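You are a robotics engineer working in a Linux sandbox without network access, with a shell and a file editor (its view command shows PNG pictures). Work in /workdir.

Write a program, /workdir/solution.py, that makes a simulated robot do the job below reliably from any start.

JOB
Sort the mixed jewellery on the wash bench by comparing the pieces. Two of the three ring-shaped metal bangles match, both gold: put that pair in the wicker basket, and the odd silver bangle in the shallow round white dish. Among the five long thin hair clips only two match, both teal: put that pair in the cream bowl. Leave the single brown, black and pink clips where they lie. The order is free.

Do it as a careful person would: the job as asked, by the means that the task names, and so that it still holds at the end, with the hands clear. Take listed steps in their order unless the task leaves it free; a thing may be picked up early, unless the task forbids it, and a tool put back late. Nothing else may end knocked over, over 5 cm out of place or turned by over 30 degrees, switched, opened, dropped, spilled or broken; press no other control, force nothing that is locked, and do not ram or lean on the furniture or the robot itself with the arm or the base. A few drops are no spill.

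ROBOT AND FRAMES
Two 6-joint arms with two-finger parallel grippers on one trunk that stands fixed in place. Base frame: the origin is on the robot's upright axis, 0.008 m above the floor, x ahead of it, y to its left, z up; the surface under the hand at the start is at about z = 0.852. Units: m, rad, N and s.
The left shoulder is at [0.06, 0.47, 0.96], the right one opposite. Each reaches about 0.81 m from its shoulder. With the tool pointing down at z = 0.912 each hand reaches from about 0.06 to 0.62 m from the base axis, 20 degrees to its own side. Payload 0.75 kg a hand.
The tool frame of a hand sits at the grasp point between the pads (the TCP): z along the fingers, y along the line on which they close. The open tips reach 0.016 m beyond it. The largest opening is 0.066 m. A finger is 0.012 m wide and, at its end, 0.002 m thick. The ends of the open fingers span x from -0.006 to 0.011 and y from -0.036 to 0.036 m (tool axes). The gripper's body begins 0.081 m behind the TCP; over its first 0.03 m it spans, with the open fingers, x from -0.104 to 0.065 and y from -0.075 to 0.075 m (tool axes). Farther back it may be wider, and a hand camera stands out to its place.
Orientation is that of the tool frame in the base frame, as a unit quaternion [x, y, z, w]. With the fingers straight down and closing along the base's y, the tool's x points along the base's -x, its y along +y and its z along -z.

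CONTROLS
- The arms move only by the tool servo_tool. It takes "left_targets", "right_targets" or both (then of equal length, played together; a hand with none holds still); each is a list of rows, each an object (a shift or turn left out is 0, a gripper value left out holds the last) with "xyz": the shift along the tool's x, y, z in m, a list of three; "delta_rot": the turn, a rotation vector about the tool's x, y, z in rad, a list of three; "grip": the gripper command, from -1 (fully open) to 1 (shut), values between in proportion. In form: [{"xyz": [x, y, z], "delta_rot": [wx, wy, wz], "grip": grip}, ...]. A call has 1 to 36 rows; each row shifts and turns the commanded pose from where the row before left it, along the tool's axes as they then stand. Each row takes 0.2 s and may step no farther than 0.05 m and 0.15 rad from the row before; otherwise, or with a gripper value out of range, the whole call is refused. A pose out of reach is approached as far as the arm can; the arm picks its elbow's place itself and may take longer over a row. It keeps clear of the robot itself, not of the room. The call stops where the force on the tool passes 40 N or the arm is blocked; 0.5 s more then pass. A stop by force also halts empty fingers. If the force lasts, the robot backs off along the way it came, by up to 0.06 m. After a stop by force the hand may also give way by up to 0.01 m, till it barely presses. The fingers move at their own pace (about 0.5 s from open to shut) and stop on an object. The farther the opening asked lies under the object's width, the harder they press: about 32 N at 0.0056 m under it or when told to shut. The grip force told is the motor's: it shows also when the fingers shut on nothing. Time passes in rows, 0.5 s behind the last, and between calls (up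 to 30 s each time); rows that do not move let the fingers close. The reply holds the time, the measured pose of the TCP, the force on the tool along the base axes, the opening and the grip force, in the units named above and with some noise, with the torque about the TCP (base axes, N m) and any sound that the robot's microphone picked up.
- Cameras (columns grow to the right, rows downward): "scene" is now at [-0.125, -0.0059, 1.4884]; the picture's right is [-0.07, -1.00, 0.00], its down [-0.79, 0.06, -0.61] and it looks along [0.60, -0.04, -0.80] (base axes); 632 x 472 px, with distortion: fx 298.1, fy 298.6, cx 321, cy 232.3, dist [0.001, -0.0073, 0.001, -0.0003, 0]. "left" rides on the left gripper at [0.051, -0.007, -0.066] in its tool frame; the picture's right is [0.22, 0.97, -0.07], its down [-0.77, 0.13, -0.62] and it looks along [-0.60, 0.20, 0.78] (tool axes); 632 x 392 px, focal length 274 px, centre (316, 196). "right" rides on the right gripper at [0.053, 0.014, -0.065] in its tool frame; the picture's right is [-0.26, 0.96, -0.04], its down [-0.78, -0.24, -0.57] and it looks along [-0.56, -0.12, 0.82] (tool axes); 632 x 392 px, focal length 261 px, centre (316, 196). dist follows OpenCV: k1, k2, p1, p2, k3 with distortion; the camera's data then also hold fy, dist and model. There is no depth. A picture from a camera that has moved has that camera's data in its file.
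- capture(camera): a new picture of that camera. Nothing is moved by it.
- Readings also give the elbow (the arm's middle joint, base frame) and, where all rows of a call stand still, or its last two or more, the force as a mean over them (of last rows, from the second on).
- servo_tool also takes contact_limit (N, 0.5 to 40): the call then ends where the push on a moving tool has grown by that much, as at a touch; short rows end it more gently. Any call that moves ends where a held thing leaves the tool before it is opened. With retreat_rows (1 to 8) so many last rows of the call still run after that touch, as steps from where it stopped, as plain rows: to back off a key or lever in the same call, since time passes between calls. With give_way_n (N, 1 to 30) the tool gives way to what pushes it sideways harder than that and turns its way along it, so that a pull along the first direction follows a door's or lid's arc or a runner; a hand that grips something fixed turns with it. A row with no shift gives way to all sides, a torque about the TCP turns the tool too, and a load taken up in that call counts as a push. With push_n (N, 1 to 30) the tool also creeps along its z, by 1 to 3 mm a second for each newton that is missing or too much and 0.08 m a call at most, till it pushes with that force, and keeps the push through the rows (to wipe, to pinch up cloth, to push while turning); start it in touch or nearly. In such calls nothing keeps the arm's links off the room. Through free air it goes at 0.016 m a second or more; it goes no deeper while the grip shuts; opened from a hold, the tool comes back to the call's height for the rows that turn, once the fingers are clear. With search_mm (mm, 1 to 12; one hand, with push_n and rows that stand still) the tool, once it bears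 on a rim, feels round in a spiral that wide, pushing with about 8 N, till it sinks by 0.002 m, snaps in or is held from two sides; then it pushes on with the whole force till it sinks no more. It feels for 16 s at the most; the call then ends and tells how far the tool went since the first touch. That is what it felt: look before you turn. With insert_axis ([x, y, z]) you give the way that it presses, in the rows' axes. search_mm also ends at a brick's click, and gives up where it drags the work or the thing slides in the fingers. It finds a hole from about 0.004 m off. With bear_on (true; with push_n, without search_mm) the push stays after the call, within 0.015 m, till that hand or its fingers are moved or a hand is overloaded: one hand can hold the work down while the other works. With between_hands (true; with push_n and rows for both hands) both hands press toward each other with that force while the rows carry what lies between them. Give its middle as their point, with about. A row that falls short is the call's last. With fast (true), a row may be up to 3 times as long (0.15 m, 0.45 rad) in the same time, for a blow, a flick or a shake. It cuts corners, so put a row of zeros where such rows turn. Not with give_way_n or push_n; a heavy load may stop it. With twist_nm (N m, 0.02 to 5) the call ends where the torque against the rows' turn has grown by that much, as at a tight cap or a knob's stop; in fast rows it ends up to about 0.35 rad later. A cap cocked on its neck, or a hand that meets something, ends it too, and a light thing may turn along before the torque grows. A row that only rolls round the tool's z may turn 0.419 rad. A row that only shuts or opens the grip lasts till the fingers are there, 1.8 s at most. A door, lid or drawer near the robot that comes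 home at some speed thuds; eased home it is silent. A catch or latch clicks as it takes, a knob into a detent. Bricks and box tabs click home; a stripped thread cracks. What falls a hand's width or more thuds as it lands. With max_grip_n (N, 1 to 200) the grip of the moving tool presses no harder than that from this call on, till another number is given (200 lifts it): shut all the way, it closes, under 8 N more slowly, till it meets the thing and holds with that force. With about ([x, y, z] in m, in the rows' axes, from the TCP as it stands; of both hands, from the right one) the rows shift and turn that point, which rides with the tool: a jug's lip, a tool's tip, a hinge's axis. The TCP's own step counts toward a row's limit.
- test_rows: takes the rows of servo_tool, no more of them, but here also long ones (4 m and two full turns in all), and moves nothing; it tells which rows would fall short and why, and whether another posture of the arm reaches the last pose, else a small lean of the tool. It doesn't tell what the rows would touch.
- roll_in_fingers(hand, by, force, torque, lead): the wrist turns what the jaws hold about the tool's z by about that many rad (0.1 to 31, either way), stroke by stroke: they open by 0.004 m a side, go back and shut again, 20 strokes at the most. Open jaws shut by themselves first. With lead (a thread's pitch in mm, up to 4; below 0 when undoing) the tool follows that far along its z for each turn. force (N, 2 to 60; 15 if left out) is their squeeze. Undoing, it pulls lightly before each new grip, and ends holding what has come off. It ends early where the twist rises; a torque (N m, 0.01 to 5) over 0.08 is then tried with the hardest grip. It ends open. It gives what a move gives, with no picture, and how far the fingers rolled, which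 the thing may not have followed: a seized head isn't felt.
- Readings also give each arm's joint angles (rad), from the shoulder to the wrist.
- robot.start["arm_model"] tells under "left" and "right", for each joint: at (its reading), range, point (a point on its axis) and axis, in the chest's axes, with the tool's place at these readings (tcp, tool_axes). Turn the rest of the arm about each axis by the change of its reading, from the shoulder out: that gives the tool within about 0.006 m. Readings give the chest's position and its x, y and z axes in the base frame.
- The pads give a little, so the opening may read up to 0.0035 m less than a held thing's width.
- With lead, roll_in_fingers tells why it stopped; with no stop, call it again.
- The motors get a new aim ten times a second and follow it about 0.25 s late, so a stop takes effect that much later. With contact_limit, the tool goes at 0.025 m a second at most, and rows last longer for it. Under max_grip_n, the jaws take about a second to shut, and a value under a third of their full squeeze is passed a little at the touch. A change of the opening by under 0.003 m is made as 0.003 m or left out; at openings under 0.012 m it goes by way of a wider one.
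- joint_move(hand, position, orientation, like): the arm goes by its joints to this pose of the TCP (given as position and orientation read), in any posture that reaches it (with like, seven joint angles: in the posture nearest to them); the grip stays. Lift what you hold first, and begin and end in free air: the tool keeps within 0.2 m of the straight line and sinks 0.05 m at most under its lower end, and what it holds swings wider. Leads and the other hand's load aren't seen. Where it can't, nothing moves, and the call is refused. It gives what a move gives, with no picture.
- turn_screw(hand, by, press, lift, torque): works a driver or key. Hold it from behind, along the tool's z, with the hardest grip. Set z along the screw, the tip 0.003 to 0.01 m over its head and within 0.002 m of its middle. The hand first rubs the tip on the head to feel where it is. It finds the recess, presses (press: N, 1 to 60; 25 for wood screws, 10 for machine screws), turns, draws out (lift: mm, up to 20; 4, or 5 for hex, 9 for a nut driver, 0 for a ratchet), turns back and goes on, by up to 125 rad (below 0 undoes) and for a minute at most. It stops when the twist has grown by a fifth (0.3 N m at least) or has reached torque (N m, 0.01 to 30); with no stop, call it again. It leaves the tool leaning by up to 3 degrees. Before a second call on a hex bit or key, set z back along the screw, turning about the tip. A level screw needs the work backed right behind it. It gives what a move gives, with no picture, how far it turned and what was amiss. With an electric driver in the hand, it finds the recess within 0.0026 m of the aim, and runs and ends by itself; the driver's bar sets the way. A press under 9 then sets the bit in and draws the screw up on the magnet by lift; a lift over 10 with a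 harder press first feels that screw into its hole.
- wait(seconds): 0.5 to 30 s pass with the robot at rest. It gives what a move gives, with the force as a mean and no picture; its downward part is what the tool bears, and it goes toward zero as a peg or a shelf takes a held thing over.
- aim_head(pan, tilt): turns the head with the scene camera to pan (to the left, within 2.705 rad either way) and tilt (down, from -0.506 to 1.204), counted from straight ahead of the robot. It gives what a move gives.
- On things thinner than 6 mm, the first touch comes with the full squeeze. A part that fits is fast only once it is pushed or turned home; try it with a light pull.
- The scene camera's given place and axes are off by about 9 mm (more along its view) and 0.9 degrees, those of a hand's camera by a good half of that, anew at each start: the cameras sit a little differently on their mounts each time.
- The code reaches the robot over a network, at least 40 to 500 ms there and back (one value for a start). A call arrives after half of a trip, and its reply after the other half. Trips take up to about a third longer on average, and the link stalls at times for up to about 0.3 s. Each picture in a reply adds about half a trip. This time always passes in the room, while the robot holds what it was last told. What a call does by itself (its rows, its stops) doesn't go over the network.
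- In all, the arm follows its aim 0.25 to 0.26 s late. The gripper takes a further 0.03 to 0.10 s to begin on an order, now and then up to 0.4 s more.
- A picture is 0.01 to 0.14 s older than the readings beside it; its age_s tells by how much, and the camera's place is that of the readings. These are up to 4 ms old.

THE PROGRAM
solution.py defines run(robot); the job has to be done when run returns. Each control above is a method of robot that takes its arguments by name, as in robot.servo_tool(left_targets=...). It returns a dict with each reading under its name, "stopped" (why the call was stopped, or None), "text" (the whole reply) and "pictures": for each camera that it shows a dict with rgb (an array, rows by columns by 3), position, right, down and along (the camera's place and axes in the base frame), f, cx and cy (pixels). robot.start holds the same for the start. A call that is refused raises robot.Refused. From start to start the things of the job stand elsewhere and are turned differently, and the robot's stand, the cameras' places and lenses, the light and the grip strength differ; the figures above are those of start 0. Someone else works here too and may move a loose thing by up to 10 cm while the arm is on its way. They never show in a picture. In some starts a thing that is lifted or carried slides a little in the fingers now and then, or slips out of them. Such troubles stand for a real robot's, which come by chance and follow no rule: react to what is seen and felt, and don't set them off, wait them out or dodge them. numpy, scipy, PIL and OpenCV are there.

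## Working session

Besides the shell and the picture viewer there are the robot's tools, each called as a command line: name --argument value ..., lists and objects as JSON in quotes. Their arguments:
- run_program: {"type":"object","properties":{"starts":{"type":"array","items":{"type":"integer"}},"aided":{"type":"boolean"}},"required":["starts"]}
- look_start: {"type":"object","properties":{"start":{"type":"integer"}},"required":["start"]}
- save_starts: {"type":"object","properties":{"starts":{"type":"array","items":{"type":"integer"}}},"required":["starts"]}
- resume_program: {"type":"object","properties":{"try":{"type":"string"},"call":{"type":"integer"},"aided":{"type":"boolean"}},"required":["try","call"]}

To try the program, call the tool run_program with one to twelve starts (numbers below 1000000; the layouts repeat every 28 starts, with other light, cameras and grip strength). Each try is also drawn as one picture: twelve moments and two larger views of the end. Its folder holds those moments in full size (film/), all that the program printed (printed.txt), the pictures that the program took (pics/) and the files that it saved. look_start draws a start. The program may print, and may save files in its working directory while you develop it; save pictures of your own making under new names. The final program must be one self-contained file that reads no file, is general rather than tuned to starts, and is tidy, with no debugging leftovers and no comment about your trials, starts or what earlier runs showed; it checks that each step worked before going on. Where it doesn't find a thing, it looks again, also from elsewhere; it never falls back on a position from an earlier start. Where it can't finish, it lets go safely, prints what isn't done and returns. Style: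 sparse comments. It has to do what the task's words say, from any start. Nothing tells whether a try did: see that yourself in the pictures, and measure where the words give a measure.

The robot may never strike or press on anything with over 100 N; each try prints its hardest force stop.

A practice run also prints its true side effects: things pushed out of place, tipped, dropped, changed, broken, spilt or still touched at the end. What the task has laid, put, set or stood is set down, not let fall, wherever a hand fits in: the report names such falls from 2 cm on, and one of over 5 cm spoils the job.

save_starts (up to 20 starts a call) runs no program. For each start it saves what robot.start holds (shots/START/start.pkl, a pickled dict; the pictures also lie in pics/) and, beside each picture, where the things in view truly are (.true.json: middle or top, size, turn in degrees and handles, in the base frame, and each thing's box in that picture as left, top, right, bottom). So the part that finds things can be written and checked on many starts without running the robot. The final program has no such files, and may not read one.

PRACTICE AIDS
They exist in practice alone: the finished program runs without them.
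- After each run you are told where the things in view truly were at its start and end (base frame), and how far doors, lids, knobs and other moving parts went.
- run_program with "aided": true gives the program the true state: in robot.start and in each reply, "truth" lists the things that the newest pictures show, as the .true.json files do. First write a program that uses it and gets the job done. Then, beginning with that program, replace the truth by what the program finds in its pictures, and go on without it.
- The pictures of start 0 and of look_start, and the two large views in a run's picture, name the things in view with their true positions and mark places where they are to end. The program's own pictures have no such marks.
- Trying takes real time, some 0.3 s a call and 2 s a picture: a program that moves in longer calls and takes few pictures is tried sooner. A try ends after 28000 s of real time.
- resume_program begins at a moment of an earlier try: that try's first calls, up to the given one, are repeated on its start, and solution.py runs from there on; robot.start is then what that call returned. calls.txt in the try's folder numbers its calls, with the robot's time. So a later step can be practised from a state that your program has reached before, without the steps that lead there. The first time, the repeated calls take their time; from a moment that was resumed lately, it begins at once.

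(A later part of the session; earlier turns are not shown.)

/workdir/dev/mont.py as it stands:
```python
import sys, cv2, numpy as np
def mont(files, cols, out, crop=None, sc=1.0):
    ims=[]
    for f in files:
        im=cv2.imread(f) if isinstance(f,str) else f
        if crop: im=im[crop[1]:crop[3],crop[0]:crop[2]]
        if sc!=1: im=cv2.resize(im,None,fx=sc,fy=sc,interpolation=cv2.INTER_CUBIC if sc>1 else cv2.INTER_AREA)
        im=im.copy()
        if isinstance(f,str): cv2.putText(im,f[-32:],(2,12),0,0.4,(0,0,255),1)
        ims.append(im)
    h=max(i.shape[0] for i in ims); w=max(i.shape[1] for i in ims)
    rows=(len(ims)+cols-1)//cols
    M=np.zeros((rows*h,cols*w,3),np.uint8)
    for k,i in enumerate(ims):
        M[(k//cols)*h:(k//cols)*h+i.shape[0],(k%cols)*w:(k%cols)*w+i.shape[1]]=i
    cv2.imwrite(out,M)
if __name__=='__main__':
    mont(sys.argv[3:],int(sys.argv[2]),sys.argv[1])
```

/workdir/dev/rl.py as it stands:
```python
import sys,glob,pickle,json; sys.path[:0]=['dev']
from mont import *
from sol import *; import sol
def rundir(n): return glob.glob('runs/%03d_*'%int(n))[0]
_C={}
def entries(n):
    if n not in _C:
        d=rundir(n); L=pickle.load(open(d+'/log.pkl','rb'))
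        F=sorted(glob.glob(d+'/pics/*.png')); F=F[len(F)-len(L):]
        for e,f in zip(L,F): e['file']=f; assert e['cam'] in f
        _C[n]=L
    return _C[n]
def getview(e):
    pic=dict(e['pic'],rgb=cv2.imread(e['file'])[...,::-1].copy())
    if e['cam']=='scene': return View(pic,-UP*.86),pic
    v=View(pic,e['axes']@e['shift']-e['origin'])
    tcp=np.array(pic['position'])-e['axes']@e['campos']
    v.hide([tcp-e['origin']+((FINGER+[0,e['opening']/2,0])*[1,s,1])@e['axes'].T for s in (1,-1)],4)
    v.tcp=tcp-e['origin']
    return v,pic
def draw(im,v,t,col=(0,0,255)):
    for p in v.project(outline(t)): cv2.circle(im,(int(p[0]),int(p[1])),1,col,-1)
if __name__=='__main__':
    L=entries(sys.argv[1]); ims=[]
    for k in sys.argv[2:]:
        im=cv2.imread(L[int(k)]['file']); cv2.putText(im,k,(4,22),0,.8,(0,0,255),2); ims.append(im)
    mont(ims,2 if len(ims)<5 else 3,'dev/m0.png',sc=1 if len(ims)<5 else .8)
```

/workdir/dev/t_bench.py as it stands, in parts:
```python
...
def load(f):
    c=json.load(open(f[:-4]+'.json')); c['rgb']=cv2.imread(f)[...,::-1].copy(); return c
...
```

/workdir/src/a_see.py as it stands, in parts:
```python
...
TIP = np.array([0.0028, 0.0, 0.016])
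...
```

run_program --starts '[1,2,3,6]' --aided true

```text
start 1: the program ran to its end; ended at 789 s after 546 calls; force stops 0; side effects: bangle silver on the floor; picture: runs/008_start1/film.png
truly, at the start (base frame, m): bangle middle [0.411, 0.268, 0.863], turned 8.0 degrees; guest basket top [0.385, 0.043, 0.863], turned -9.0 degrees; bangle middle [0.314, 0.286, 0.863], turned -37.0 degrees; hair clip middle [0.44, -0.303, 0.859], turned 74.0 degrees; salts bowl top [0.364, -0.139, 0.862], turned -132.0 degrees; hair clip middle [0.257, -0.292, 0.859], turned -80.0 degrees; bangle middle [0.526, -0.114, 0.863], turned 15.0 degrees; spare soap dish top [0.593, 0.031, 0.861], turned -158.0 degrees; hair clip middle [0.351, -0.369, 0.859], turned 91.0 degrees; hair clip middle [0.393, 0.328, 0.859], turned -15.0 degrees; hair clip middle [0.279, -0.17, 0.859], turned -100.0 degrees; hair clip jaw middle [0.279, -0.168, 0.866], turned to -0.0 degrees (shut 0.0, open 19.0); salts bowl middle [0.364, -0.139, 0.883], turned -132.0 degrees; guest basket middle [0.385, 0.043, 0.883], turned -9.0 degrees; hair clip jaw middle [0.256, -0.289, 0.866], turned to -0.0 degrees (shut 0.0, open 19.0); hair clip jaw middle [0.44, -0.306, 0.866], turned to -0.0 degrees (shut 0.0, open 19.0)
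truly, at the end (base frame, m): bangle middle [0.373, 0.014, 0.869], turned -68.0 degrees; guest basket top [0.403, 0.057, 0.863], turned -1.0 degrees; bangle middle [0.596, -0.283, 0.875], turned -11.0 degrees; hair clip middle [0.333, -0.107, 0.891], turned 111.0 degrees; salts bowl top [0.328, -0.11, 0.862], turned -124.0 degrees; spare soap dish top [0.593, 0.031, 0.861], turned -158.0 degrees; hair clip middle [0.348, -0.377, 0.859], turned 91.0 degrees; hair clip middle [0.393, 0.328, 0.859], turned -15.0 degrees; hair clip middle [0.275, -0.172, 0.859], turned -94.0 degrees; hair clip jaw middle [0.348, -0.38, 0.866], turned to -0.0 degrees (shut 0.0, open 19.0); hair clip jaw middle [0.391, 0.329, 0.866], turned to -0.0 degrees (shut 0.0, open 19.0); hand lotion pump middle [0.571, -0.522, 1.024], slid to -0.0 (shut 0.0, open 0.013); pot lid middle [0.523, -0.362, 0.899], turned -92.0 degrees; hand balm pot middle [0.523, -0.362, 0.879], turned -92.0 degrees; hair clip jaw middle [0.276, -0.169, 0.866], turned to -0.0 degrees (shut 0.0, open 19.0); hand lotion bottle middle [0.572, -0.514, 0.928], turned -2.0 degrees
truly, parts that move: hair clip jaw turns from 0 (shut) to 19 (open) degrees: -0 at the start, -0 to -0 on the way, -0 at the end; hair clip jaw turns from 0 (shut) to 19 (open) degrees: -0 at the start, -0 to -0 on the way, -0 at the end; hair clip jaw turns from 0 (shut) to 19 (open) degrees: -0 at the start, -0 to -0 on the way, -0 at the end; hair clip jaw turns from 0 (shut) to 19 (open) degrees: -0 at the start, -0 to -0 on the way, -0 at the end; hair clip jaw turns from 0 (shut) to 19 (open) degrees: -0 at the start, -0 to -0 on the way, -0 at the end; hand lotion pump slides from 0 (shut) to 13 (open) mm: -0 at the start, -0 to -0 on the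 way, -0 at the end; soap blanks drawer slides from 0 (shut) to 328 (open) mm: 0 at the start, 0 to 0 on the way, 0 at the end; hair clip jaw turns from 0 (shut) to 19 (open) degrees: -0 at the start, -0 to -0 on the way, -0 at the end
A move ended early: stopped in row 12 (right hand): the held thing left the tool; the commanded pose is now the measured one
The silver bangle slipped out of the fingers.
A move ended early: stopped in row 12 (right hand): the held thing left the tool; the commanded pose is now the measured one
The silver bangle slipped out of the fingers.
A move ended early: stopped in row 11 (right hand): the held thing left the tool; the commanded pose is now the measured one
The silver bangle slipped out of the fingers.
Not done: 1 silver bangle not seen in the dish.
Not done: 1 teal clip not seen in the bowl.

start 2: the program ran to its end; ended at 258 s after 242 calls; force stops 0; side effects: none; picture: runs/008_start2/film.png
truly, at the start (base frame, m): bangle middle [0.46, 0.237, 0.866], turned -171.0 degrees; guest basket top [0.368, 0.079, 0.866], turned 176.0 degrees; bangle middle [0.369, 0.275, 0.866], turned -99.0 degrees; hair clip middle [0.31, -0.36, 0.862], turned -144.0 degrees; salts bowl top [0.363, -0.142, 0.865], turned 163.0 degrees; hair clip middle [0.373, -0.238, 0.862], turned -15.0 degrees; bangle middle [0.5, -0.196, 0.866], turned -159.0 degrees; spare soap dish top [0.579, -0.021, 0.864], turned -92.0 degrees; hair clip middle [0.267, -0.47, 0.862], turned 86.0 degrees; hair clip middle [0.32, 0.365, 0.862], turned 95.0 degrees; hair clip middle [0.284, -0.203, 0.862], turned -85.0 degrees; guest basket middle [0.368, 0.079, 0.886], turned 176.0 degrees; salts bowl middle [0.363, -0.142, 0.886], turned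 163.0 degrees; hair clip jaw middle [0.283, -0.2, 0.869], turned to -0.0 degrees (shut 0.0, open 19.0); hair clip jaw middle [0.371, -0.237, 0.869], turned to -0.0 degrees (shut 0.0, open 19.0); hair clip jaw middle [0.312, -0.358, 0.869], turned to -0.0 degrees (shut 0.0, open 19.0)
truly, at the end (base frame, m): bangle middle [0.416, 0.061, 0.872], turned -171.0 degrees; guest basket top [0.37, 0.087, 0.866], turned 176.0 degrees; bangle middle [0.327, 0.077, 0.872], turned -126.0 degrees; hair clip middle [0.359, -0.149, 0.885], turned -123.0 degrees; salts bowl top [0.359, -0.147, 0.865], turned 168.0 degrees; hair clip middle [0.359, -0.143, 0.896], turned -32.0 degrees; bangle middle [0.584, -0.02, 0.871], turned 161.0 degrees; spare soap dish top [0.579, -0.021, 0.864], turned -92.0 degrees; hair clip middle [0.267, -0.47, 0.862], turned 86.0 degrees; hair clip middle [0.32, 0.365, 0.862], turned 95.0 degrees; hair clip middle [0.284, -0.203, 0.862], turned -85.0 degrees; hair clip jaw middle [0.267, -0.472, 0.869], turned to -0.0 degrees (shut 0.0, open 19.0); hair clip jaw middle [0.32, 0.363, 0.869], turned to -0.0 degrees (shut 0.0, open 19.0); hand lotion pump middle [0.553, -0.539, 1.027], slid to -0.0 (shut 0.0, open 0.013); pot lid middle [0.512, -0.377, 0.904], turned -95.0 degrees; hair clip jaw middle [0.283, -0.2, 0.869], turned to -0.0 degrees (shut 0.0, open 19.0)
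truly, parts that move: hair clip jaw turns from 0 (shut) to 19 (open) degrees: -0 at the start, -0 to -0 on the way, -0 at the end; hair clip jaw turns from 0 (shut) to 19 (open) degrees: -0 at the start, -0 to -0 on the way, -0 at the end; hair clip jaw turns from 0 (shut) to 19 (open) degrees: -0 at the start, -0 to -0 on the way, -0 at the end; hair clip jaw turns from 0 (shut) to 19 (open) degrees: -0 at the start, -0 to -0 on the way, -0 at the end; hair clip jaw turns from 0 (shut) to 19 (open) degrees: -0 at the start, -0 to -0 on the way, -0 at the end; hand lotion pump slides from 0 (shut) to 13 (open) mm: -0 at the start, -0 to -0 on the way, -0 at the end; soap blanks drawer slides from 0 (shut) to 328 (open) mm: 0 at the start, 0 to 0 on the way, 0 at the end; hair clip jaw turns from 0 (shut) to 19 (open) degrees: -0 at the start, -0 to -0 on the way, -0 at the end
Not done: 1 teal clip not seen in the bowl.

start 3: the program ran to its end; ended at 346 s after 312 calls; force stops 0; side effects: none; picture: runs/008_start3/film.png
truly, at the start (base frame, m): bangle middle [0.445, 0.311, 0.868], turned 2.0 degrees; guest basket top [0.374, 0.116, 0.869], turned -1.0 degrees; bangle middle [0.297, 0.365, 0.868], turned 86.0 degrees; hair clip middle [0.403, -0.204, 0.864], turned -83.0 degrees; salts bowl top [0.362, -0.073, 0.867], turned -99.0 degrees; hair clip middle [0.347, -0.16, 0.864], turned 12.0 degrees; bangle middle [0.496, -0.092, 0.868], turned -165.0 degrees; spare soap dish top [0.571, 0.06, 0.867], turned -89.0 degrees; hair clip middle [0.31, -0.306, 0.864], turned -176.0 degrees; hair clip middle [0.365, 0.393, 0.864], turned 80.0 degrees; hair clip middle [0.285, -0.047, 0.864], turned 88.0 degrees; hair clip jaw middle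 [0.285, -0.05, 0.872], turned to -0.0 degrees (shut 0.0, open 19.0); salts bowl middle [0.362, -0.073, 0.889], turned -99.0 degrees; hair clip jaw middle [0.344, -0.161, 0.872], turned to -0.0 degrees (shut 0.0, open 19.0); guest basket middle [0.374, 0.116, 0.888], turned -1.0 degrees; hair clip jaw middle [0.402, -0.201, 0.872], turned to -0.0 degrees (shut 0.0, open 19.0)
truly, at the end (base frame, m): bangle middle [0.333, 0.133, 0.875], turned 62.0 degrees; guest basket top [0.375, 0.124, 0.869], turned -2.0 degrees; bangle middle [0.42, 0.13, 0.875], turned 46.0 degrees; hair clip middle [0.352, -0.076, 0.883], turned -142.0 degrees; salts bowl top [0.357, -0.073, 0.867], turned -103.0 degrees; hair clip middle [0.349, -0.078, 0.896], turned 118.0 degrees; bangle middle [0.578, 0.062, 0.873], turned -147.0 degrees; spare soap dish top [0.575, 0.059, 0.867], turned -90.0 degrees; hair clip middle [0.31, -0.306, 0.864], turned -176.0 degrees; hair clip middle [0.365, 0.393, 0.864], turned 80.0 degrees; hair clip middle [0.285, -0.047, 0.864], turned 88.0 degrees; hair clip jaw middle [0.364, 0.39, 0.872], turned to -0.0 degrees (shut 0.0, open 19.0); hair clip jaw middle [0.313, -0.306, 0.872], turned to -0.0 degrees (shut 0.0, open 19.0); hand lotion pump middle [0.581, -0.441, 1.029], slid to -0.0 (shut 0.0, open 0.013); wooden spatula middle [0.526, 0.439, 0.864], turned -87.0 degrees; monday lid middle [0.519, -0.567, 0.881], turned to -0.0 degrees (shut 0.0, open 120.0)
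truly, parts that move: hair clip jaw turns from 0 (shut) to 19 (open) degrees: -0 at the start, -0 to -0 on the way, -0 at the end; hair clip jaw turns from 0 (shut) to 19 (open) degrees: -0 at the start, -0 to -0 on the way, -0 at the end; hair clip jaw turns from 0 (shut) to 19 (open) degrees: -0 at the start, -0 to -0 on the way, -0 at the end; hair clip jaw turns from 0 (shut) to 19 (open) degrees: -0 at the start, -0 to -0 on the way, -0 at the end; hair clip jaw turns from 0 (shut) to 19 (open) degrees: -0 at the start, -0 to -0 on the way, -0 at the end; monday lid turns from 0 (shut) to 120 (open) degrees: -0 at the start, -0 to -0 on the way, -0 at the end; tuesday lid turns from 0 (shut) to 120 (open) degrees: -0 at the start, -0 to -0 on the way, -0 at the end; hand lotion pump slides from 0 (shut) to 13 (open) mm: -0 at the start, -0 to -0 on the way, -0 at the end
All five pieces are sorted.

start 6: the program ran to its end; ended at 212 s after 199 calls; force stops 0; side effects: none; picture: runs/008_start6/film.png
truly, at the start (base frame, m): bangle middle [0.404, 0.239, 0.864], turned -88.0 degrees; guest basket top [0.387, 0.08, 0.864], turned 6.0 degrees; bangle middle [0.293, 0.272, 0.864], turned -108.0 degrees; hair clip middle [0.442, -0.31, 0.86], turned -14.0 degrees; salts bowl top [0.371, -0.101, 0.863], turned 4.0 degrees; hair clip middle [0.302, -0.192, 0.86], turned -84.0 degrees; bangle middle [0.516, -0.204, 0.864], turned -175.0 degrees; spare soap dish top [0.581, 0.085, 0.863], turned -72.0 degrees; hair clip middle [0.478, -0.379, 0.86], turned -165.0 degrees; hair clip middle [0.314, 0.38, 0.86], turned 34.0 degrees; hair clip middle [0.271, -0.089, 0.86], turned 49.0 degrees; hair clip jaw middle [0.269, -0.091,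 0.867], turned to -0.0 degrees (shut 0.0, open 19.0); salts bowl middle [0.371, -0.101, 0.883], turned 4.0 degrees; hair clip jaw middle [0.302, -0.189, 0.867], turned to -0.0 degrees (shut 0.0, open 19.0); guest basket middle [0.387, 0.08, 0.882], turned 6.0 degrees; hair clip jaw middle [0.312, 0.379, 0.867], turned to -0.0 degrees (shut 0.0, open 19.0)
truly, at the end (base frame, m): bangle middle [0.352, 0.067, 0.87], turned -126.0 degrees; guest basket top [0.389, 0.084, 0.864], turned 5.0 degrees; bangle middle [0.428, 0.1, 0.87], turned -126.0 degrees; hair clip middle [0.372, -0.095, 0.887], turned -38.0 degrees; salts bowl top [0.367, -0.102, 0.863], turned 7.0 degrees; hair clip middle [0.365, -0.106, 0.877], turned -135.0 degrees; bangle middle [0.576, 0.084, 0.869], turned -125.0 degrees; spare soap dish top [0.579, 0.084, 0.863], turned -72.0 degrees; hair clip middle [0.478, -0.379, 0.86], turned -165.0 degrees; hair clip middle [0.271, -0.089, 0.86], turned 49.0 degrees; hair clip jaw middle [0.312, 0.379, 0.867], turned to -0.0 degrees (shut 0.0, open 19.0); hair clip jaw middle [0.481, -0.378, 0.867], turned to -0.0 degrees (shut 0.0, open 19.0); hand lotion pump middle [0.59, -0.471, 1.025], slid to -0.0 (shut 0.0, open 0.013); wooden spatula middle [0.53, 0.408, 0.86], turned -87.0 degrees; pot lid middle [0.537, -0.312, 0.898], turned -91.0 degrees; hand lotion bottle middle [0.59, -0.463, 0.929], turned -1.0 degrees
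truly, parts that move: hair clip jaw turns from 0 (shut) to 19 (open) degrees: -0 at the start, -0 to -0 on the way, -0 at the end; hair clip jaw turns from 0 (shut) to 19 (open) degrees: -0 at the start, -0 to -0 on the way, -0 at the end; hair clip jaw turns from 0 (shut) to 19 (open) degrees: -0 at the start, -0 to -0 on the way, -0 at the end; hair clip jaw turns from 0 (shut) to 19 (open) degrees: -0 at the start, -0 to -0 on the way, -0 at the end; hair clip jaw turns from 0 (shut) to 19 (open) degrees: -0 at the start, -0 to -0 on the way, -0 at the end; hand lotion pump slides from 0 (shut) to 13 (open) mm: -0 at the start, -0 to -0 on the way, -0 at the end; soap blanks drawer slides from 0 (shut) to 328 (open) mm: 0 at the start, 0 to 0 on the way, 0 at the end; hair clip jaw turns from 0 (shut) to 19 (open) degrees: -0 at the start, -0 to -0 on the way, -0 at the end
All five pieces are sorted.
```

```bash
cd /workdir; grep -v '    \.' runs/008_start1/dev.txt | grep -v 'scene$' | cut -c1-210 | awk '$1<330' | grep -v 'register\| spot\| survey' 
```

```text
   4.0   pic 0 left
   4.0 calibrate left [-0.0003  0.0007 -0.0025] 0.7591
   8.1   pic 1 right
   8.1 calibrate right [-0.0001 -0.0056  0.0039] 0.8053
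   8.1 grasp <gold 0.325,0.292,0.000 y0 k1.00 s0.90 t-0.58> left 0 0 0.026 0.1428 basket
  13.8   pic 3 left {ngle 0.411,0.268,-0.003 y8 t0} {ngle 0.314,0.286,-0.003 y-37 t0} {clip 0.393,0.328,-0.003 y-15 t0}
  16.6   pic 4 left {ngle 0.322,0.292,0.001 y-37 t0}
  24.1 touch True [ 0.0008 -0.0001  0.0019]
  25.6 shut 0.0062
  27.5   pic 5 left {ngle 0.319,0.299,0.083 y-37 t3}
  27.5 release 0.1438 [0.0062 0.0385 0.008 ] [0. 0.]
  30.2   pic 6 left {ngle 0.359,0.073,0.102 y-23 t2}
  30.2 basket 0.4626 0.3986
  33.3   pic 8 left {ngle 0.360,0.071,0.041 y-22 t2}
  33.3 basket 0.4908 0.3986
  42.1 set True [ 0.0004 -0.0005 -0.0013] 0.0062
  47.4   pic 10 left {ngle 0.360,0.071,0.006 y-21 t0}
  47.4 confirm <gold 0.362,0.068,0.004 y0 k1.00 s0.78 t-0.18>
  50.7 grasp <gold 0.426,0.274,0.000 y0 k1.00 s0.89 t-0.55> left 0 0 0.026 0.267 basket
  54.9   pic 12 left {ngle 0.421,0.275,-0.000 y8 t0} {clip 0.403,0.335,-0.000 y-15 t0}
  57.8   pic 13 left {ngle 0.417,0.272,0.011 y8 t0} {clip 0.399,0.332,0.011 y-15 t0}
  59.9   pic 14 left {ngle 0.424,0.275,0.002 y8 t0} {clip 0.406,0.335,0.002 y-15 t0}
  67.5 touch True [ 0.0002 -0.0009  0.0017]
  69.0 shut 0.0055
  70.9   pic 15 left {ngle 0.425,0.276,0.076 y-9 t2} {clip 0.407,0.335,-0.000 y-15 t0}
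  70.9 release 0.2659 [ 0.0062 -0.0407  0.008 ] [0. 0.]
  74.2   pic 16 left {ngle 0.359,-0.011,0.097 y-84 t1} {ngle 0.364,0.071,0.006 y-21 t0}
  74.2 basket 0.5036 0.3918
  79.0   pic 18 left {ngle 0.360,-0.011,0.041 y-83 t12} {ngle 0.364,0.070,0.006 y-21 t0}
  79.0 basket 0.5489 0.3918
  87.7 set True [-0.0014 -0.0021  0.0106] 0.0039
  93.7   pic 20 left {ngle 0.361,-0.012,0.006 y-76 t0} {ngle 0.360,0.056,0.006 y-23 t0}
  93.7 confirm <silver 0.363,-0.015,0.004 y0 k1.00 s0.70 t-0.04>
  97.8 grasp <teal 0.273,-0.299,0.000 y99 k1.00 s0.81 t0.03> right 0 0 0.032 0.5759 bowl
 103.0   pic 22 right {clip 0.271,-0.285,-0.000 y-80 t0}
 103.0 grasp <teal 0.273,-0.299,0.000 y103 k1.00 s0.81 t0.03> right 0 0 0.032 0.5826 bowl
 105.2   pic 24 right {clip 0.274,-0.300,-0.000 y-80 t0}
 108.0   pic 25 right {clip 0.273,-0.300,-0.000 y-80 t0}
 116.5 touch True [ 0.0004  0.     -0.0001]
 118.0 shut 0.0113
 119.9   pic 26 right {clip 0.268,-0.308,0.089 y-80 t1}
 119.9 release 0.4919 [0.    0.    0.028] [0. 0.]
 123.5   pic 27 right {clip 0.371,-0.142,0.123 y-168 t2} {clip 0.295,-0.181,-0.000 y-100 t0} {bowl 0.380,-0.150,-0.000 y-132 t0}
 123.5 rim <bowl 0.383,-0.157,0.000 y0 k1.00 s0.73 t-0.00>
 126.1   pic 28 right {clip 0.371,-0.140,0.059 y-168 t2} {clip 0.294,-0.167,-0.000 y-100 t0} {bowl 0.379,-0.136,-0.000 y-132 t0}
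 126.1 rim <bowl 0.380,-0.143,0.000 y0 k0.95 s0.62 t0.00>
 133.6 set False [ 0.0001  0.0004 -0.    ] 0.0113
 138.8   pic 29 right {clip 0.376,-0.140,0.005 y-170 t18} {clip 0.296,-0.168,-0.000 y-100 t0} {bowl 0.380,-0.137,-0.000 y-132 t0}
 138.8 confirm <teal 0.375,-0.147,0.026 y13 k1.00 s0.56 t0.05>
 141.6 grasp <teal 0.464,-0.314,0.000 y79 k1.00 s0.75 t0.04> right -20 0 0.032 3.395 bowl
 148.3   pic 31 right {clip 0.457,-0.301,-0.000 y74 t0}
 151.0   pic 32 right {clip 0.462,-0.312,-0.000 y74 t0}
 159.4 touch True [0.0005 0.0003 0.0016]
 160.9 shut 0.0113
 162.8   pic 33 right {clip 0.464,-0.292,0.077 y75 t3}
 162.8 release 2.681 [-0.011  0.     0.028] [20.  0.]
 165.5   pic 34 right {ngle 0.368,-0.029,0.004 y-76 t0} {clip 0.359,-0.115,0.117 y102 t3} {clip 0.380,-0.152,0.003 y-170 t18} {clip 0.300,-0.180,-0.002 y-100 t0} {bowl 0.384,-0.149,-0.002 y-132 t0}
 165.5 rim <bowl 0.387,-0.150,0.000 y0 k0.97 s0.78 t-0.11>
 167.3   pic 35 right {ngle 0.362,-0.021,0.004 y-76 t0} {clip 0.367,-0.139,0.043 y102 t3} {clip 0.374,-0.144,0.003 y-170 t18} {clip 0.294,-0.172,-0.002 y-100 t0} {bowl 0.378,-0.141,-0.002 y-132 t0}
 167.3 rim
 173.2 release 2.683 [-0.011  0.     0.028] [20.  0.]
 178.2   pic 37 right {ngle 0.362,-0.021,0.004 y-76 t0} {clip 0.360,-0.115,0.117 y102 t3} {clip 0.374,-0.144,0.003 y-170 t18} {clip 0.294,-0.172,-0.002 y-100 t0} {bowl 0.378,-0.141,-0.002 y-132 t0}
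 178.2 rim <bowl 0.374,-0.147,0.000 y0 k1.09 s0.56 t-0.08>
 180.8   pic 38 right {ngle 0.368,-0.016,0.004 y-76 t0} {clip 0.366,-0.140,0.043 y102 t4} {clip 0.380,-0.139,0.003 y-170 t18} {clip 0.300,-0.167,-0.002 y-100 t0} {bowl 0.384,-0.136,-0.002 y-132 t0}
 180.8 rim <bowl 0.387,-0.137,0.000 y0 k0.96 s0.54 t-0.18>
 190.2 set True [ 0.0016 -0.0006  0.0019] 0.0113
 195.3   pic 39 right {ngle 0.362,-0.022,0.004 y-76 t0} {clip 0.367,-0.144,0.027 y110 t10} {clip 0.372,-0.143,0.003 y-172 t18} {clip 0.294,-0.173,-0.002 y-100 t0} {bowl 0.377,-0.140,-0.002 y-133 t0}
 195.3 confirm <teal 0.375,-0.147,0.026 y14 k1.00 s0.60 t0.06> <teal 0.371,-0.144,0.026 y114 k1.00 s0.43 t0.06>
 199.4 grasp <silver 0.552,-0.118,0.000 y0 k1.00 s0.83 t-0.04> right 41 0 0.026 5.62 dish
 205.1   pic 41 right {ngle 0.541,-0.117,-0.002 y15 t0}
 205.1 grasp <silver 0.552,-0.118,0.000 y0 k1.00 s0.83 t-0.04> right 41 0 0.026 5.244 dish
 207.4   pic 43 right {ngle 0.552,-0.121,0.001 y15 t0}
 212.0   pic 44 right {ngle 0.553,-0.122,0.001 y15 t0}
 221.5 touch True [0.0008 0.0003 0.0004]
 223.0 shut 0.0035
 224.9   pic 45 right {ngle 0.549,-0.173,0.056 y19 t3}
 224.9 release 3.752 [0.     0.     0.0183] [-46.5082  16.    ]
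 229.5   pic 46 right {ngle 0.565,-0.009,0.067 y-39 t21} {dish 0.618,0.023,0.000 y-158 t0}
 229.5 rim <dish 0.594,0.035,0.000 y0 k0.95 s0.46 t-0.00>
 231.3   pic 47 right {ngle 0.612,0.036,0.032 y-39 t21} {dish 0.642,0.022,0.000 y-158 t0}
 231.3 rim
 237.0 release 4.793 [0.     0.     0.0172] [-39.0977  16.    ]
 243.1   pic 49 right {ngle 0.590,-0.014,0.083 y-24 t19} {dish 0.642,0.022,0.000 y-158 t0}
 243.1 rim <dish 0.643,0.017,0.000 y0 k0.96 s0.54 t-0.01>
 248.1 release 4.793 [0.     0.     0.0172] [-39.0977  16.    ]
 254.2   pic 51 right {ngle 0.592,-0.012,0.078 y-24 t19} {dish 0.642,0.022,0.000 y-158 t0}
 254.2 rim <dish 0.637,0.016,0.000 y0 k0.94 s0.48 t-0.02>
 259.2 release 4.793 [0.     0.     0.0172] [-39.0977  16.    ]
 265.3   pic 53 right {ngle 0.593,-0.007,0.072 y-23 t22} {dish 0.642,0.022,0.000 y-158 t0}
 265.3 rim <dish 0.586,0.030,0.000 y0 k0.93 s0.52 t0.03>
 273.4 LOST
 278.9   pic 55 left {dish 0.642,0.022,0.000 y-158 t0}
 278.9 search [0.618  0.0333 0.    ]
 281.4   pic 56 left {dish 0.642,0.022,0.000 y-158 t0}
 281.4 search [0.728  0.0333 0.    ]
 285.7   pic 57 left {ngle 0.396,-0.028,0.006 y-76 t0} {ngle 0.395,0.040,0.006 y-23 t0}
 285.7 search [0.3977 0.0167 0.    ] <gold 0.399,0.041,-0.006 y0 k1.00 s0.79 t-0.55> <gold 0.403,-0.031,-0.012 y0 k1.00 s0.74 t-0.58>
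 288.8   pic 58 left {ngle 0.395,0.040,0.006 y-23 t0}
 288.8 search [0.5077 0.0167 0.    ] <gold 0.390,0.037,-0.012 y0 k1.00 s0.75 t-0.71> <gold 0.396,-0.035,-0.001 y0 k1.00 s0.74 t-0.72>
 296.1   pic 59 right {clip 0.415,-0.142,0.024 y110 t14} {clip 0.404,-0.148,0.005 y-170 t18} {ngle 0.503,-0.190,0.000 y-34 t0} {clip 0.328,-0.179,0.000 y-100 t0} {bowl 0.408,-0.145,0.000 y-131 t0}
 296.1 search [ 0.3765 -0.1393  0.    ] <teal 0.421,-0.147,0.019 y114 k1.00 s0.76 t0.05> <teal 0.408,-0.153,0.019 y14 k1.00 s0.68 t0.06>
 299.2   pic 60 right {clip 0.415,-0.142,0.024 y110 t14} {clip 0.404,-0.148,0.005 y-170 t18} {ngle 0.503,-0.190,0.000 y-34 t0} {bowl 0.408,-0.145,0.000 y-131 t0}
 299.2 search [ 0.4865 -0.1393  0.    ] <silver 0.507,-0.196,-0.001 y0 k1.00 s0.89 t0.14>
 299.2 grasp <silver 0.507,-0.196,-0.001 y0 k1.00 s0.89 t0.14> right 35 -8 0.02 11.31 dish
 304.7   pic 61 right {clip 0.415,-0.142,0.024 y110 t14} {ngle 0.503,-0.190,0.000 y-34 t0} {bowl 0.408,-0.145,0.000 y-131 t0}
 307.6   pic 62 right {clip 0.410,-0.142,0.024 y122 t32} {ngle 0.503,-0.198,0.003 y-34 t0} {bowl 0.403,-0.146,-0.008 y-116 t20}
 317.1 touch True [-0.0002  0.0015  0.0004]
 318.6 shut 0.007
 320.5   pic 63 right {ngle 0.471,-0.228,0.069 y-25 t9}
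 320.5 release 5.784 [0.     0.     0.0166] [-43.   0.]
 323.8   pic 64 right {ngle 0.588,-0.015,0.085 y-26 t11} {dish 0.641,0.015,0.001 y-158 t0}
 323.8 rim <dish 0.645,0.018,0.000 y0 k1.06 s0.47 t0.02>
 328.1 release 5.596 [0.     0.     0.0183] [-40.9636  16.    ]
```

View /workdir/runs/008_start1/film.png

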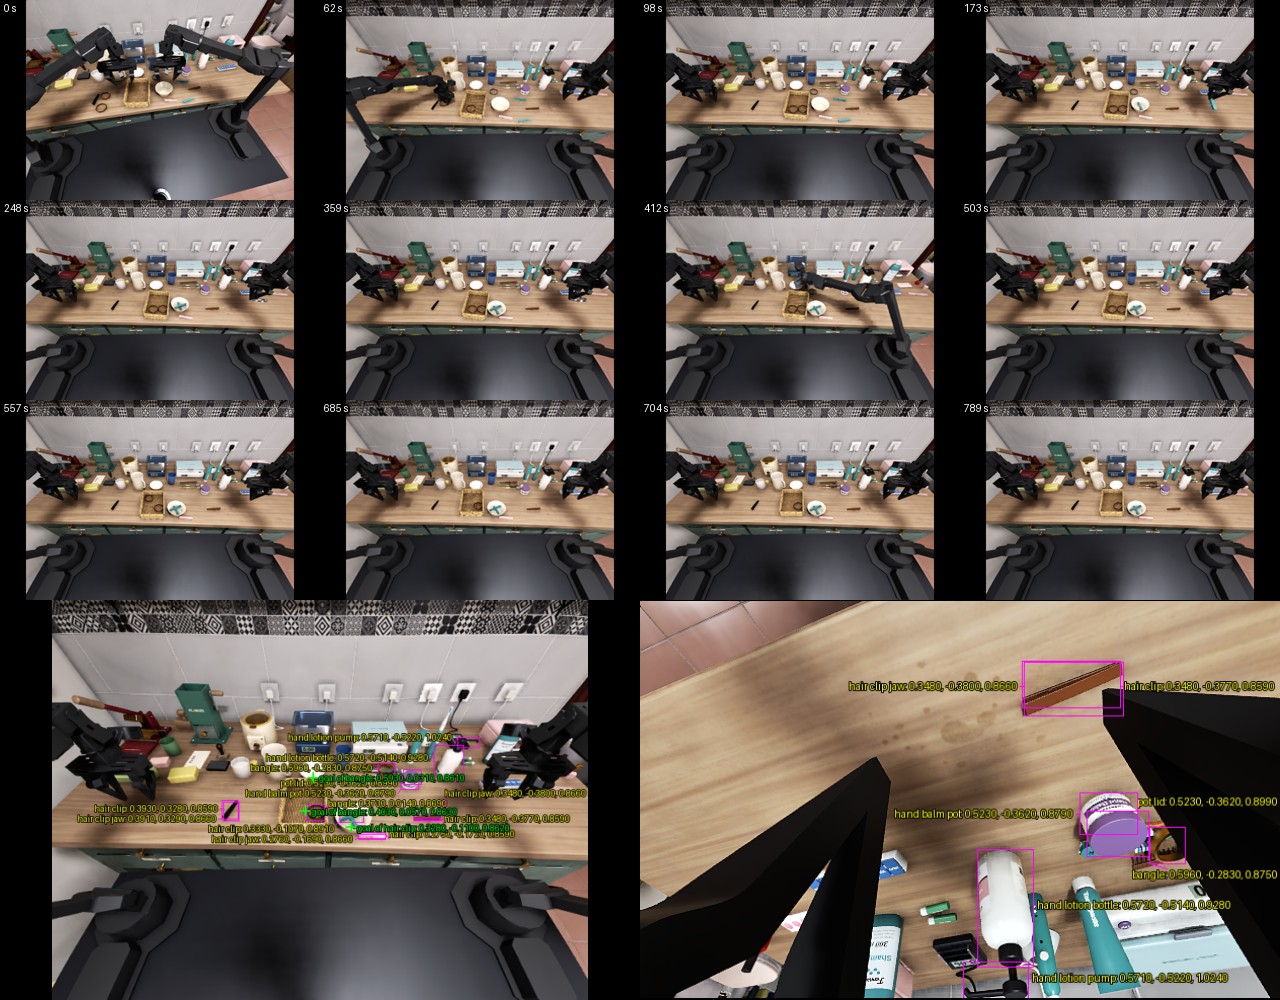

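```bash
cd /workdir && sed -i "s#def rundir(n): .*#def rundir(n): return glob.glob('runs/%03d_start%s'%(int(str(n).split(':')[0]),(str(n).split(':')+['*'])[1]))[0]#" dev/rl.py && python3 dev/rl.py 8:1 35 37 46 47 49 62 16 18 20; grep -v '    \.' runs/008_start1/dev.txt | grep -v 'scene$' | cut -c1-170 | awk '$1>330' | grep 'grasp\|LOST\|set\|shut'
```

```text
 374.9 set True [0.0009 0.0013 0.0002] 0.0066
 382.6 grasp <silver 0.483,-0.144,0.000 y0 k1.00 s0.82 t-0.07> right 41 0 0.026 7.334 dish
 388.4 grasp <silver 0.483,-0.144,0.000 y0 k1.00 s0.82 t-0.07> right 41 0 0.026 8.12 dish
 406.5 shut 0.0035
 417.8 LOST
 417.8 grasp <silver 0.557,-0.105,0.000 y0 k1.00 s0.76 t0.01> right 41 0 0.026 5.351 dish
 443.8 shut 0.0074
 502.8 LOST
 502.8 grasp <gold 0.367,0.057,0.000 y0 k1.00 s0.78 t-0.40> left 0 -8 0.02 3.736 basket
 507.9 grasp <gold 0.367,0.057,0.000 y0 k1.00 s0.78 t-0.40> left 0 -8 0.02 3.743 basket
 523.9 shut 0.0047
 547.3 set True [ 0.0027  0.0001 -0.0077] 0.0035
 556.5 grasp <gold 0.474,0.086,0.000 y0 k1.00 s0.73 t-0.48> right 28 -24 0.026 4.828 basket
 578.1 shut 0.0055
 595.8 set True [ 0.0016  0.0012 -0.0009] 0.0039
 604.1 grasp <teal 0.421,-0.147,0.019 y114 k1.00 s0.76 t0.05> right 10 8 0.032 1.729 bowl
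 676.4 grasp <silver 0.608,-0.278,0.004 y0 k1.00 s0.74 t-0.68> right 47 24 0.026 13.26 dish
 685.3 grasp <silver 0.608,-0.278,0.004 y0 k1.00 s0.60 t-0.45> right 47 24 0.026 13.26 dish
 694.3 grasp <silver 0.608,-0.278,0.004 y0 k1.00 s0.57 t-0.40> right 47 24 0.026 13.26 dish
 703.5 grasp <silver 0.608,-0.278,0.004 y0 k1.00 s0.67 t-0.40> right 47 24 0.026 13.26 dish
```

View /workdir/dev/m0.png

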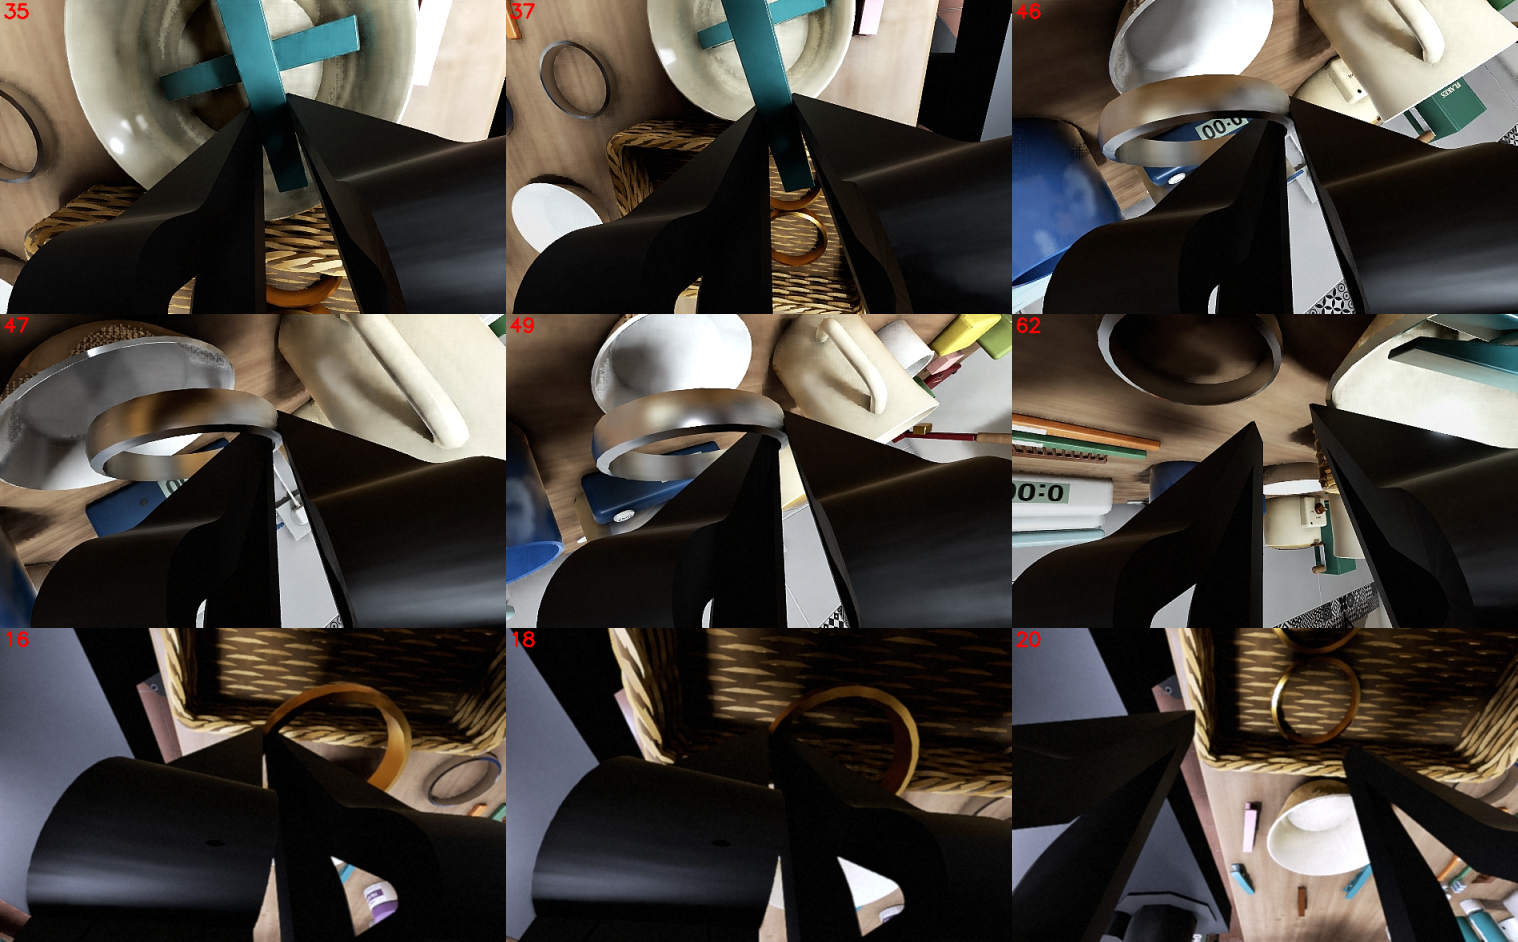

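```bash
cd /workdir && cat > dev/t_held.py <<'E'
import sys; sys.path[:0]=['dev']
from rl import *
for n in sys.argv[1:]:
    last=None
    for t,h,p,q,op,hold,T in pickle.load(open(rundir(n)+'/moves.pkl','rb')):
        if not hold: last=None; continue
        R=Rotation.from_quat(q).as_matrix(); tip=p+R@TIP
        if not T: continue
        o=min(T,key=lambda o:np.linalg.norm(o['centre']-tip)); loc=(o['centre']-tip)@R*1000
        if last is None or np.linalg.norm(loc-last[0])>5 or abs(op-last[1])>.001:
            print(n,'NEW' if last is None else '   ','%.0f'%t,h[0],o['name'][-4:],np.round(loc).astype(int),'tilt',o['tilt'],'op',op,'tip',np.round(tip,2)); last=(loc,op)
E
python3 dev/t_held.py 8:1 8:2 8:3 8:6; grep -B2 -A1 'left the' runs/008_start1/dev.txt | cut -c1-150
```

```text
8:1 NEW 28 l ngle [ 2 32 -7] tilt 3 op 0.0062 tip [0.29 0.27 0.94]
8:1 NEW 71 l ngle [-5 31 -3] tilt 2 op 0.0035 tip [0.39 0.24 0.94]
8:1     84 l ngle [-1 30 -7] tilt 25 op 0.0039 tip [ 0.32 -0.01  0.9 ]
8:1 NEW 120 r clip [ 4  2 -2] tilt 1 op 0.0113 tip [ 0.25 -0.29  0.95]
8:1     124 r clip [11  6 -2] tilt 2 op 0.0113 tip [ 0.37 -0.13  0.98]
8:1 NEW 163 r clip [9 3 4] tilt 3 op 0.0113 tip [ 0.45 -0.27  0.94]
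8:1 NEW 225 r ngle [  3 -30  -7] tilt 3 op 0.0035 tip [ 0.49 -0.16  0.92]
8:1     230 r ngle [  3 -25  -8] tilt 21 op 0.0035 tip [0.53 0.02 0.95]
8:1     254 r ngle [  2 -26  -1] tilt 19 op 0.0035 tip [0.53 0.02 0.96]
8:1     259 r ngle [  6 -29   7] tilt 42 op 0.0035 tip [ 0.25 -0.45  1.07]
8:1     269 r clip [ 56  26 113] tilt 14 op 0.0 tip [ 0.41 -0.18  1.  ]
8:1     271 r clip [ 56  21 201] tilt 14 op 0.0 tip [ 0.39 -0.21  1.08]
8:1     273 r clip [-97  76 209] tilt 0 op 0.0 tip [ 0.25 -0.45  1.07]
8:1 NEW 320 r ngle [  0 -30  -8] tilt 9 op 0.007 tip [ 0.4  -0.19  0.93]
8:1 NEW 408 r ngle [ 1 30 -7] tilt 3 op 0.0035 tip [ 0.49 -0.18  0.92]
8:1     412 r ngle [128 -37  24] tilt 0 op 0.0 tip [ 0.55 -0.01  0.96]
8:1     414 r ngle [134 -34 110] tilt 0 op 0.0 tip [ 0.5  -0.03  1.02]
8:1     418 r clip [-96  76 210] tilt 0 op 0.0 tip [ 0.25 -0.45  1.07]
8:1 NEW 446 r ngle [ -1 -29 -10] tilt 5 op 0.007 tip [ 0.48 -0.11  0.91]
8:1     471 r ngle [  2 -29  -6] tilt 37 op 0.0059 tip [ 0.25 -0.45  1.06]
8:1     477 r ngle [ -1 -29  -5] tilt 17 op 0.0039 tip [ 0.54 -0.01  0.96]
8:1     492 r ngle [  3 -29   0] tilt 18 op 0.0035 tip [ 0.54 -0.    0.95]
8:1     496 r ngle [ 11 -28   3] tilt 15 op 0.0035 tip [0.55 0.01 0.96]
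8:1     499 r clip [ 14 -67 179] tilt 0 op 0.0 tip [ 0.33 -0.34  1.05]
8:1     501 r clip [ 15 -70 279] tilt 0 op 0.0 tip [ 0.32 -0.36  1.14]
8:1     503 r clip [-98  70 207] tilt 0 op 0.0 tip [ 0.25 -0.45  1.07]
8:1 NEW 526 l ngle [ 2 29 -6] tilt 10 op 0.0035 tip [0.32 0.06 0.94]
8:1     530 l ngle [  1  30 -16] tilt 22 op 0.0055 tip [0.43 0.06 0.89]
8:1     537 l ngle [  1  30 -15] tilt 33 op 0.0043 tip [0.42 0.06 0.88]
8:1 NEW 580 r ngle [-1 33 -1] tilt 21 op 0.0035 tip [0.46 0.05 0.93]
8:2 NEW 26 l ngle [  2 -31  -7] tilt 4 op 0.0035 tip [0.38 0.31 0.94]
8:2 NEW 64 l ngle [  2 -30  -7] tilt 3 op 0.0061 tip [0.46 0.27 0.94]
8:2 NEW 103 r clip [ 6  3 -2] tilt 4 op 0.0112 tip [ 0.31 -0.36  0.95]
8:2 NEW 143 r clip [21  3  6] tilt 10 op 0.0112 tip [ 0.41 -0.27  0.93]
8:2 NEW 179 r ngle [  0 -33  -9] tilt 1 op 0.007 tip [ 0.46 -0.22  0.93]
8:3 NEW 26 l ngle [-1 29 -5] tilt 4 op 0.0038 tip [0.28 0.34 0.95]
8:3 NEW 63 l ngle [ 1 29 -5] tilt 5 op 0.0038 tip [0.42 0.3  0.94]
8:3     66 l ngle [ 0 35 -9] tilt 5 op 0.0038 tip [0.34 0.1  0.97]
8:3 NEW 104 r clip [ 3 -2  0] tilt 3 op 0.0118 tip [ 0.4  -0.2   0.94]
8:3     110 r clip [1 2 1] tilt 3 op 0.0118 tip [ 0.36 -0.07  1.02]
8:3     113 r clip [ 5 -3  0] tilt 9 op 0.0118 tip [ 0.25 -0.45  1.07]
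8:3     117 r clip [1 2 0] tilt 5 op 0.0118 tip [ 0.36 -0.06  0.99]
8:3     120 r clip [ 4 -4 -1] tilt 5 op 0.0118 tip [ 0.25 -0.45  1.07]
8:3     124 r clip [ 1  1 -1] tilt 8 op 0.0118 tip [ 0.36 -0.06  0.99]
8:3     127 r clip [ 4 -3 -2] tilt 2 op 0.0118 tip [ 0.25 -0.45  1.07]
8:3     132 r clip [ 0  2 -1] tilt 11 op 0.0118 tip [ 0.36 -0.06  0.99]
8:3     134 r clip [ 4 -3 -2] tilt 2 op 0.0118 tip [ 0.25 -0.45  1.07]
8:3 NEW 174 r clip [2 0 0] tilt 4 op 0.0118 tip [ 0.45 -0.18  0.95]
8:3 NEW 243 r clip [-26   3   7] tilt 14 op 0.0118 tip [ 0.31 -0.2   0.94]
8:3     247 r clip [-26  -3  10] tilt 3 op 0.0118 tip [ 0.38 -0.11  0.99]
8:3     281 r clip [-28  -2   1] tilt 12 op 0.0118 tip [ 0.37 -0.1   0.89]
8:3 NEW 314 l ngle [  6 -22  -9] tilt 7 op 0.0038 tip [ 0.49 -0.04  0.92]
8:3     316 l ngle [  9 -22  -4] tilt 14 op 0.0038 tip [0.54 0.08 0.94]
8:3     323 l ngle [  8 -32  -6] tilt 42 op 0.0038 tip [0.25 0.45 1.07]
8:3     328 l ngle [  9 -23  -5] tilt 13 op 0.0038 tip [0.55 0.09 0.96]
8:6 NEW 29 l ngle [ 3 28 -7] tilt 2 op 0.0034 tip [0.27 0.25 0.94]
8:6 NEW 70 l ngle [  4 -31  -7] tilt 4 op 0.0036 tip [0.39 0.27 0.94]
8:6 NEW 112 r clip [ 3  0 -1] tilt 1 op 0.0107 tip [ 0.3  -0.21  0.94]
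8:6 NEW 152 r clip [-23   1   4] tilt 8 op 0.0107 tip [ 0.4  -0.31  0.94]
8:6 NEW 192 r ngle [ 5 28 -6] tilt 1 op 0.0062 tip [ 0.46 -0.21  0.92]
 265.3   pic 53 right {ngle 0.593,-0.007,0.072 y-23 t22} {dish 0.642,0.022,0.000 y-158 t0}
 265.3 rim <dish 0.586,0.030,0.000 y0 k0.93 s0.52 t0.03>
 269.1     . r 20 [ 0.4068 -0.1792  0.9987] lag [153.7 265.8 -68.7] F [0.7, 1.7, 1.1] 0 elb 1.691 stopped in row 12 (right hand): the held thing left 
 271.1     . r 6 [ 0.3931 -0.206   1.0808] lag [  0.8   2.9 -12.7] F [-1.9, 1.0, -9.1] 0 elb 1.522 
--
 408.4   pic 78 right {ngle 0.482,-0.196,0.059 y20 t3}
 408.4 release 6.511 [0.     0.     0.0183] [-46.5082 -16.    ]
 412.4     . r 13 [ 0.5507 -0.0084  0.959 ] lag [-2.4 -8.6  9.3] F [-1.0, -0.3, -0.1] 0 elb 1.061 stopped in row 12 (right hand): the held thing left 
 414.5     . r 6 [ 0.4951 -0.0271  1.0201] lag [  2.1   0.9 -12.8] F [15.6, 20.0, 1.5] 0 elb 1.232 
--
 493.7 rim
 495.9     . r 6 [0.5537 0.0092 0.9557] lag [ -2.4   2.  -21.6] F [24.1, 19.4, 2.0] 0.0035 elb 0.981 
 499.4     . r 14 [ 0.3257 -0.343   1.0459] lag [ 73.9 104.7 -18.7] F [2.8, -0.6, 3.8] 0 elb 1.915 stopped in row 11 (right hand): the held thing left
 501.3     . r 6 [ 0.3154 -0.3582  1.1442] lag [-2.  -0.5 -1.8] F [-11.3, -0.9, -13.3] 0 elb 1.581 
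```

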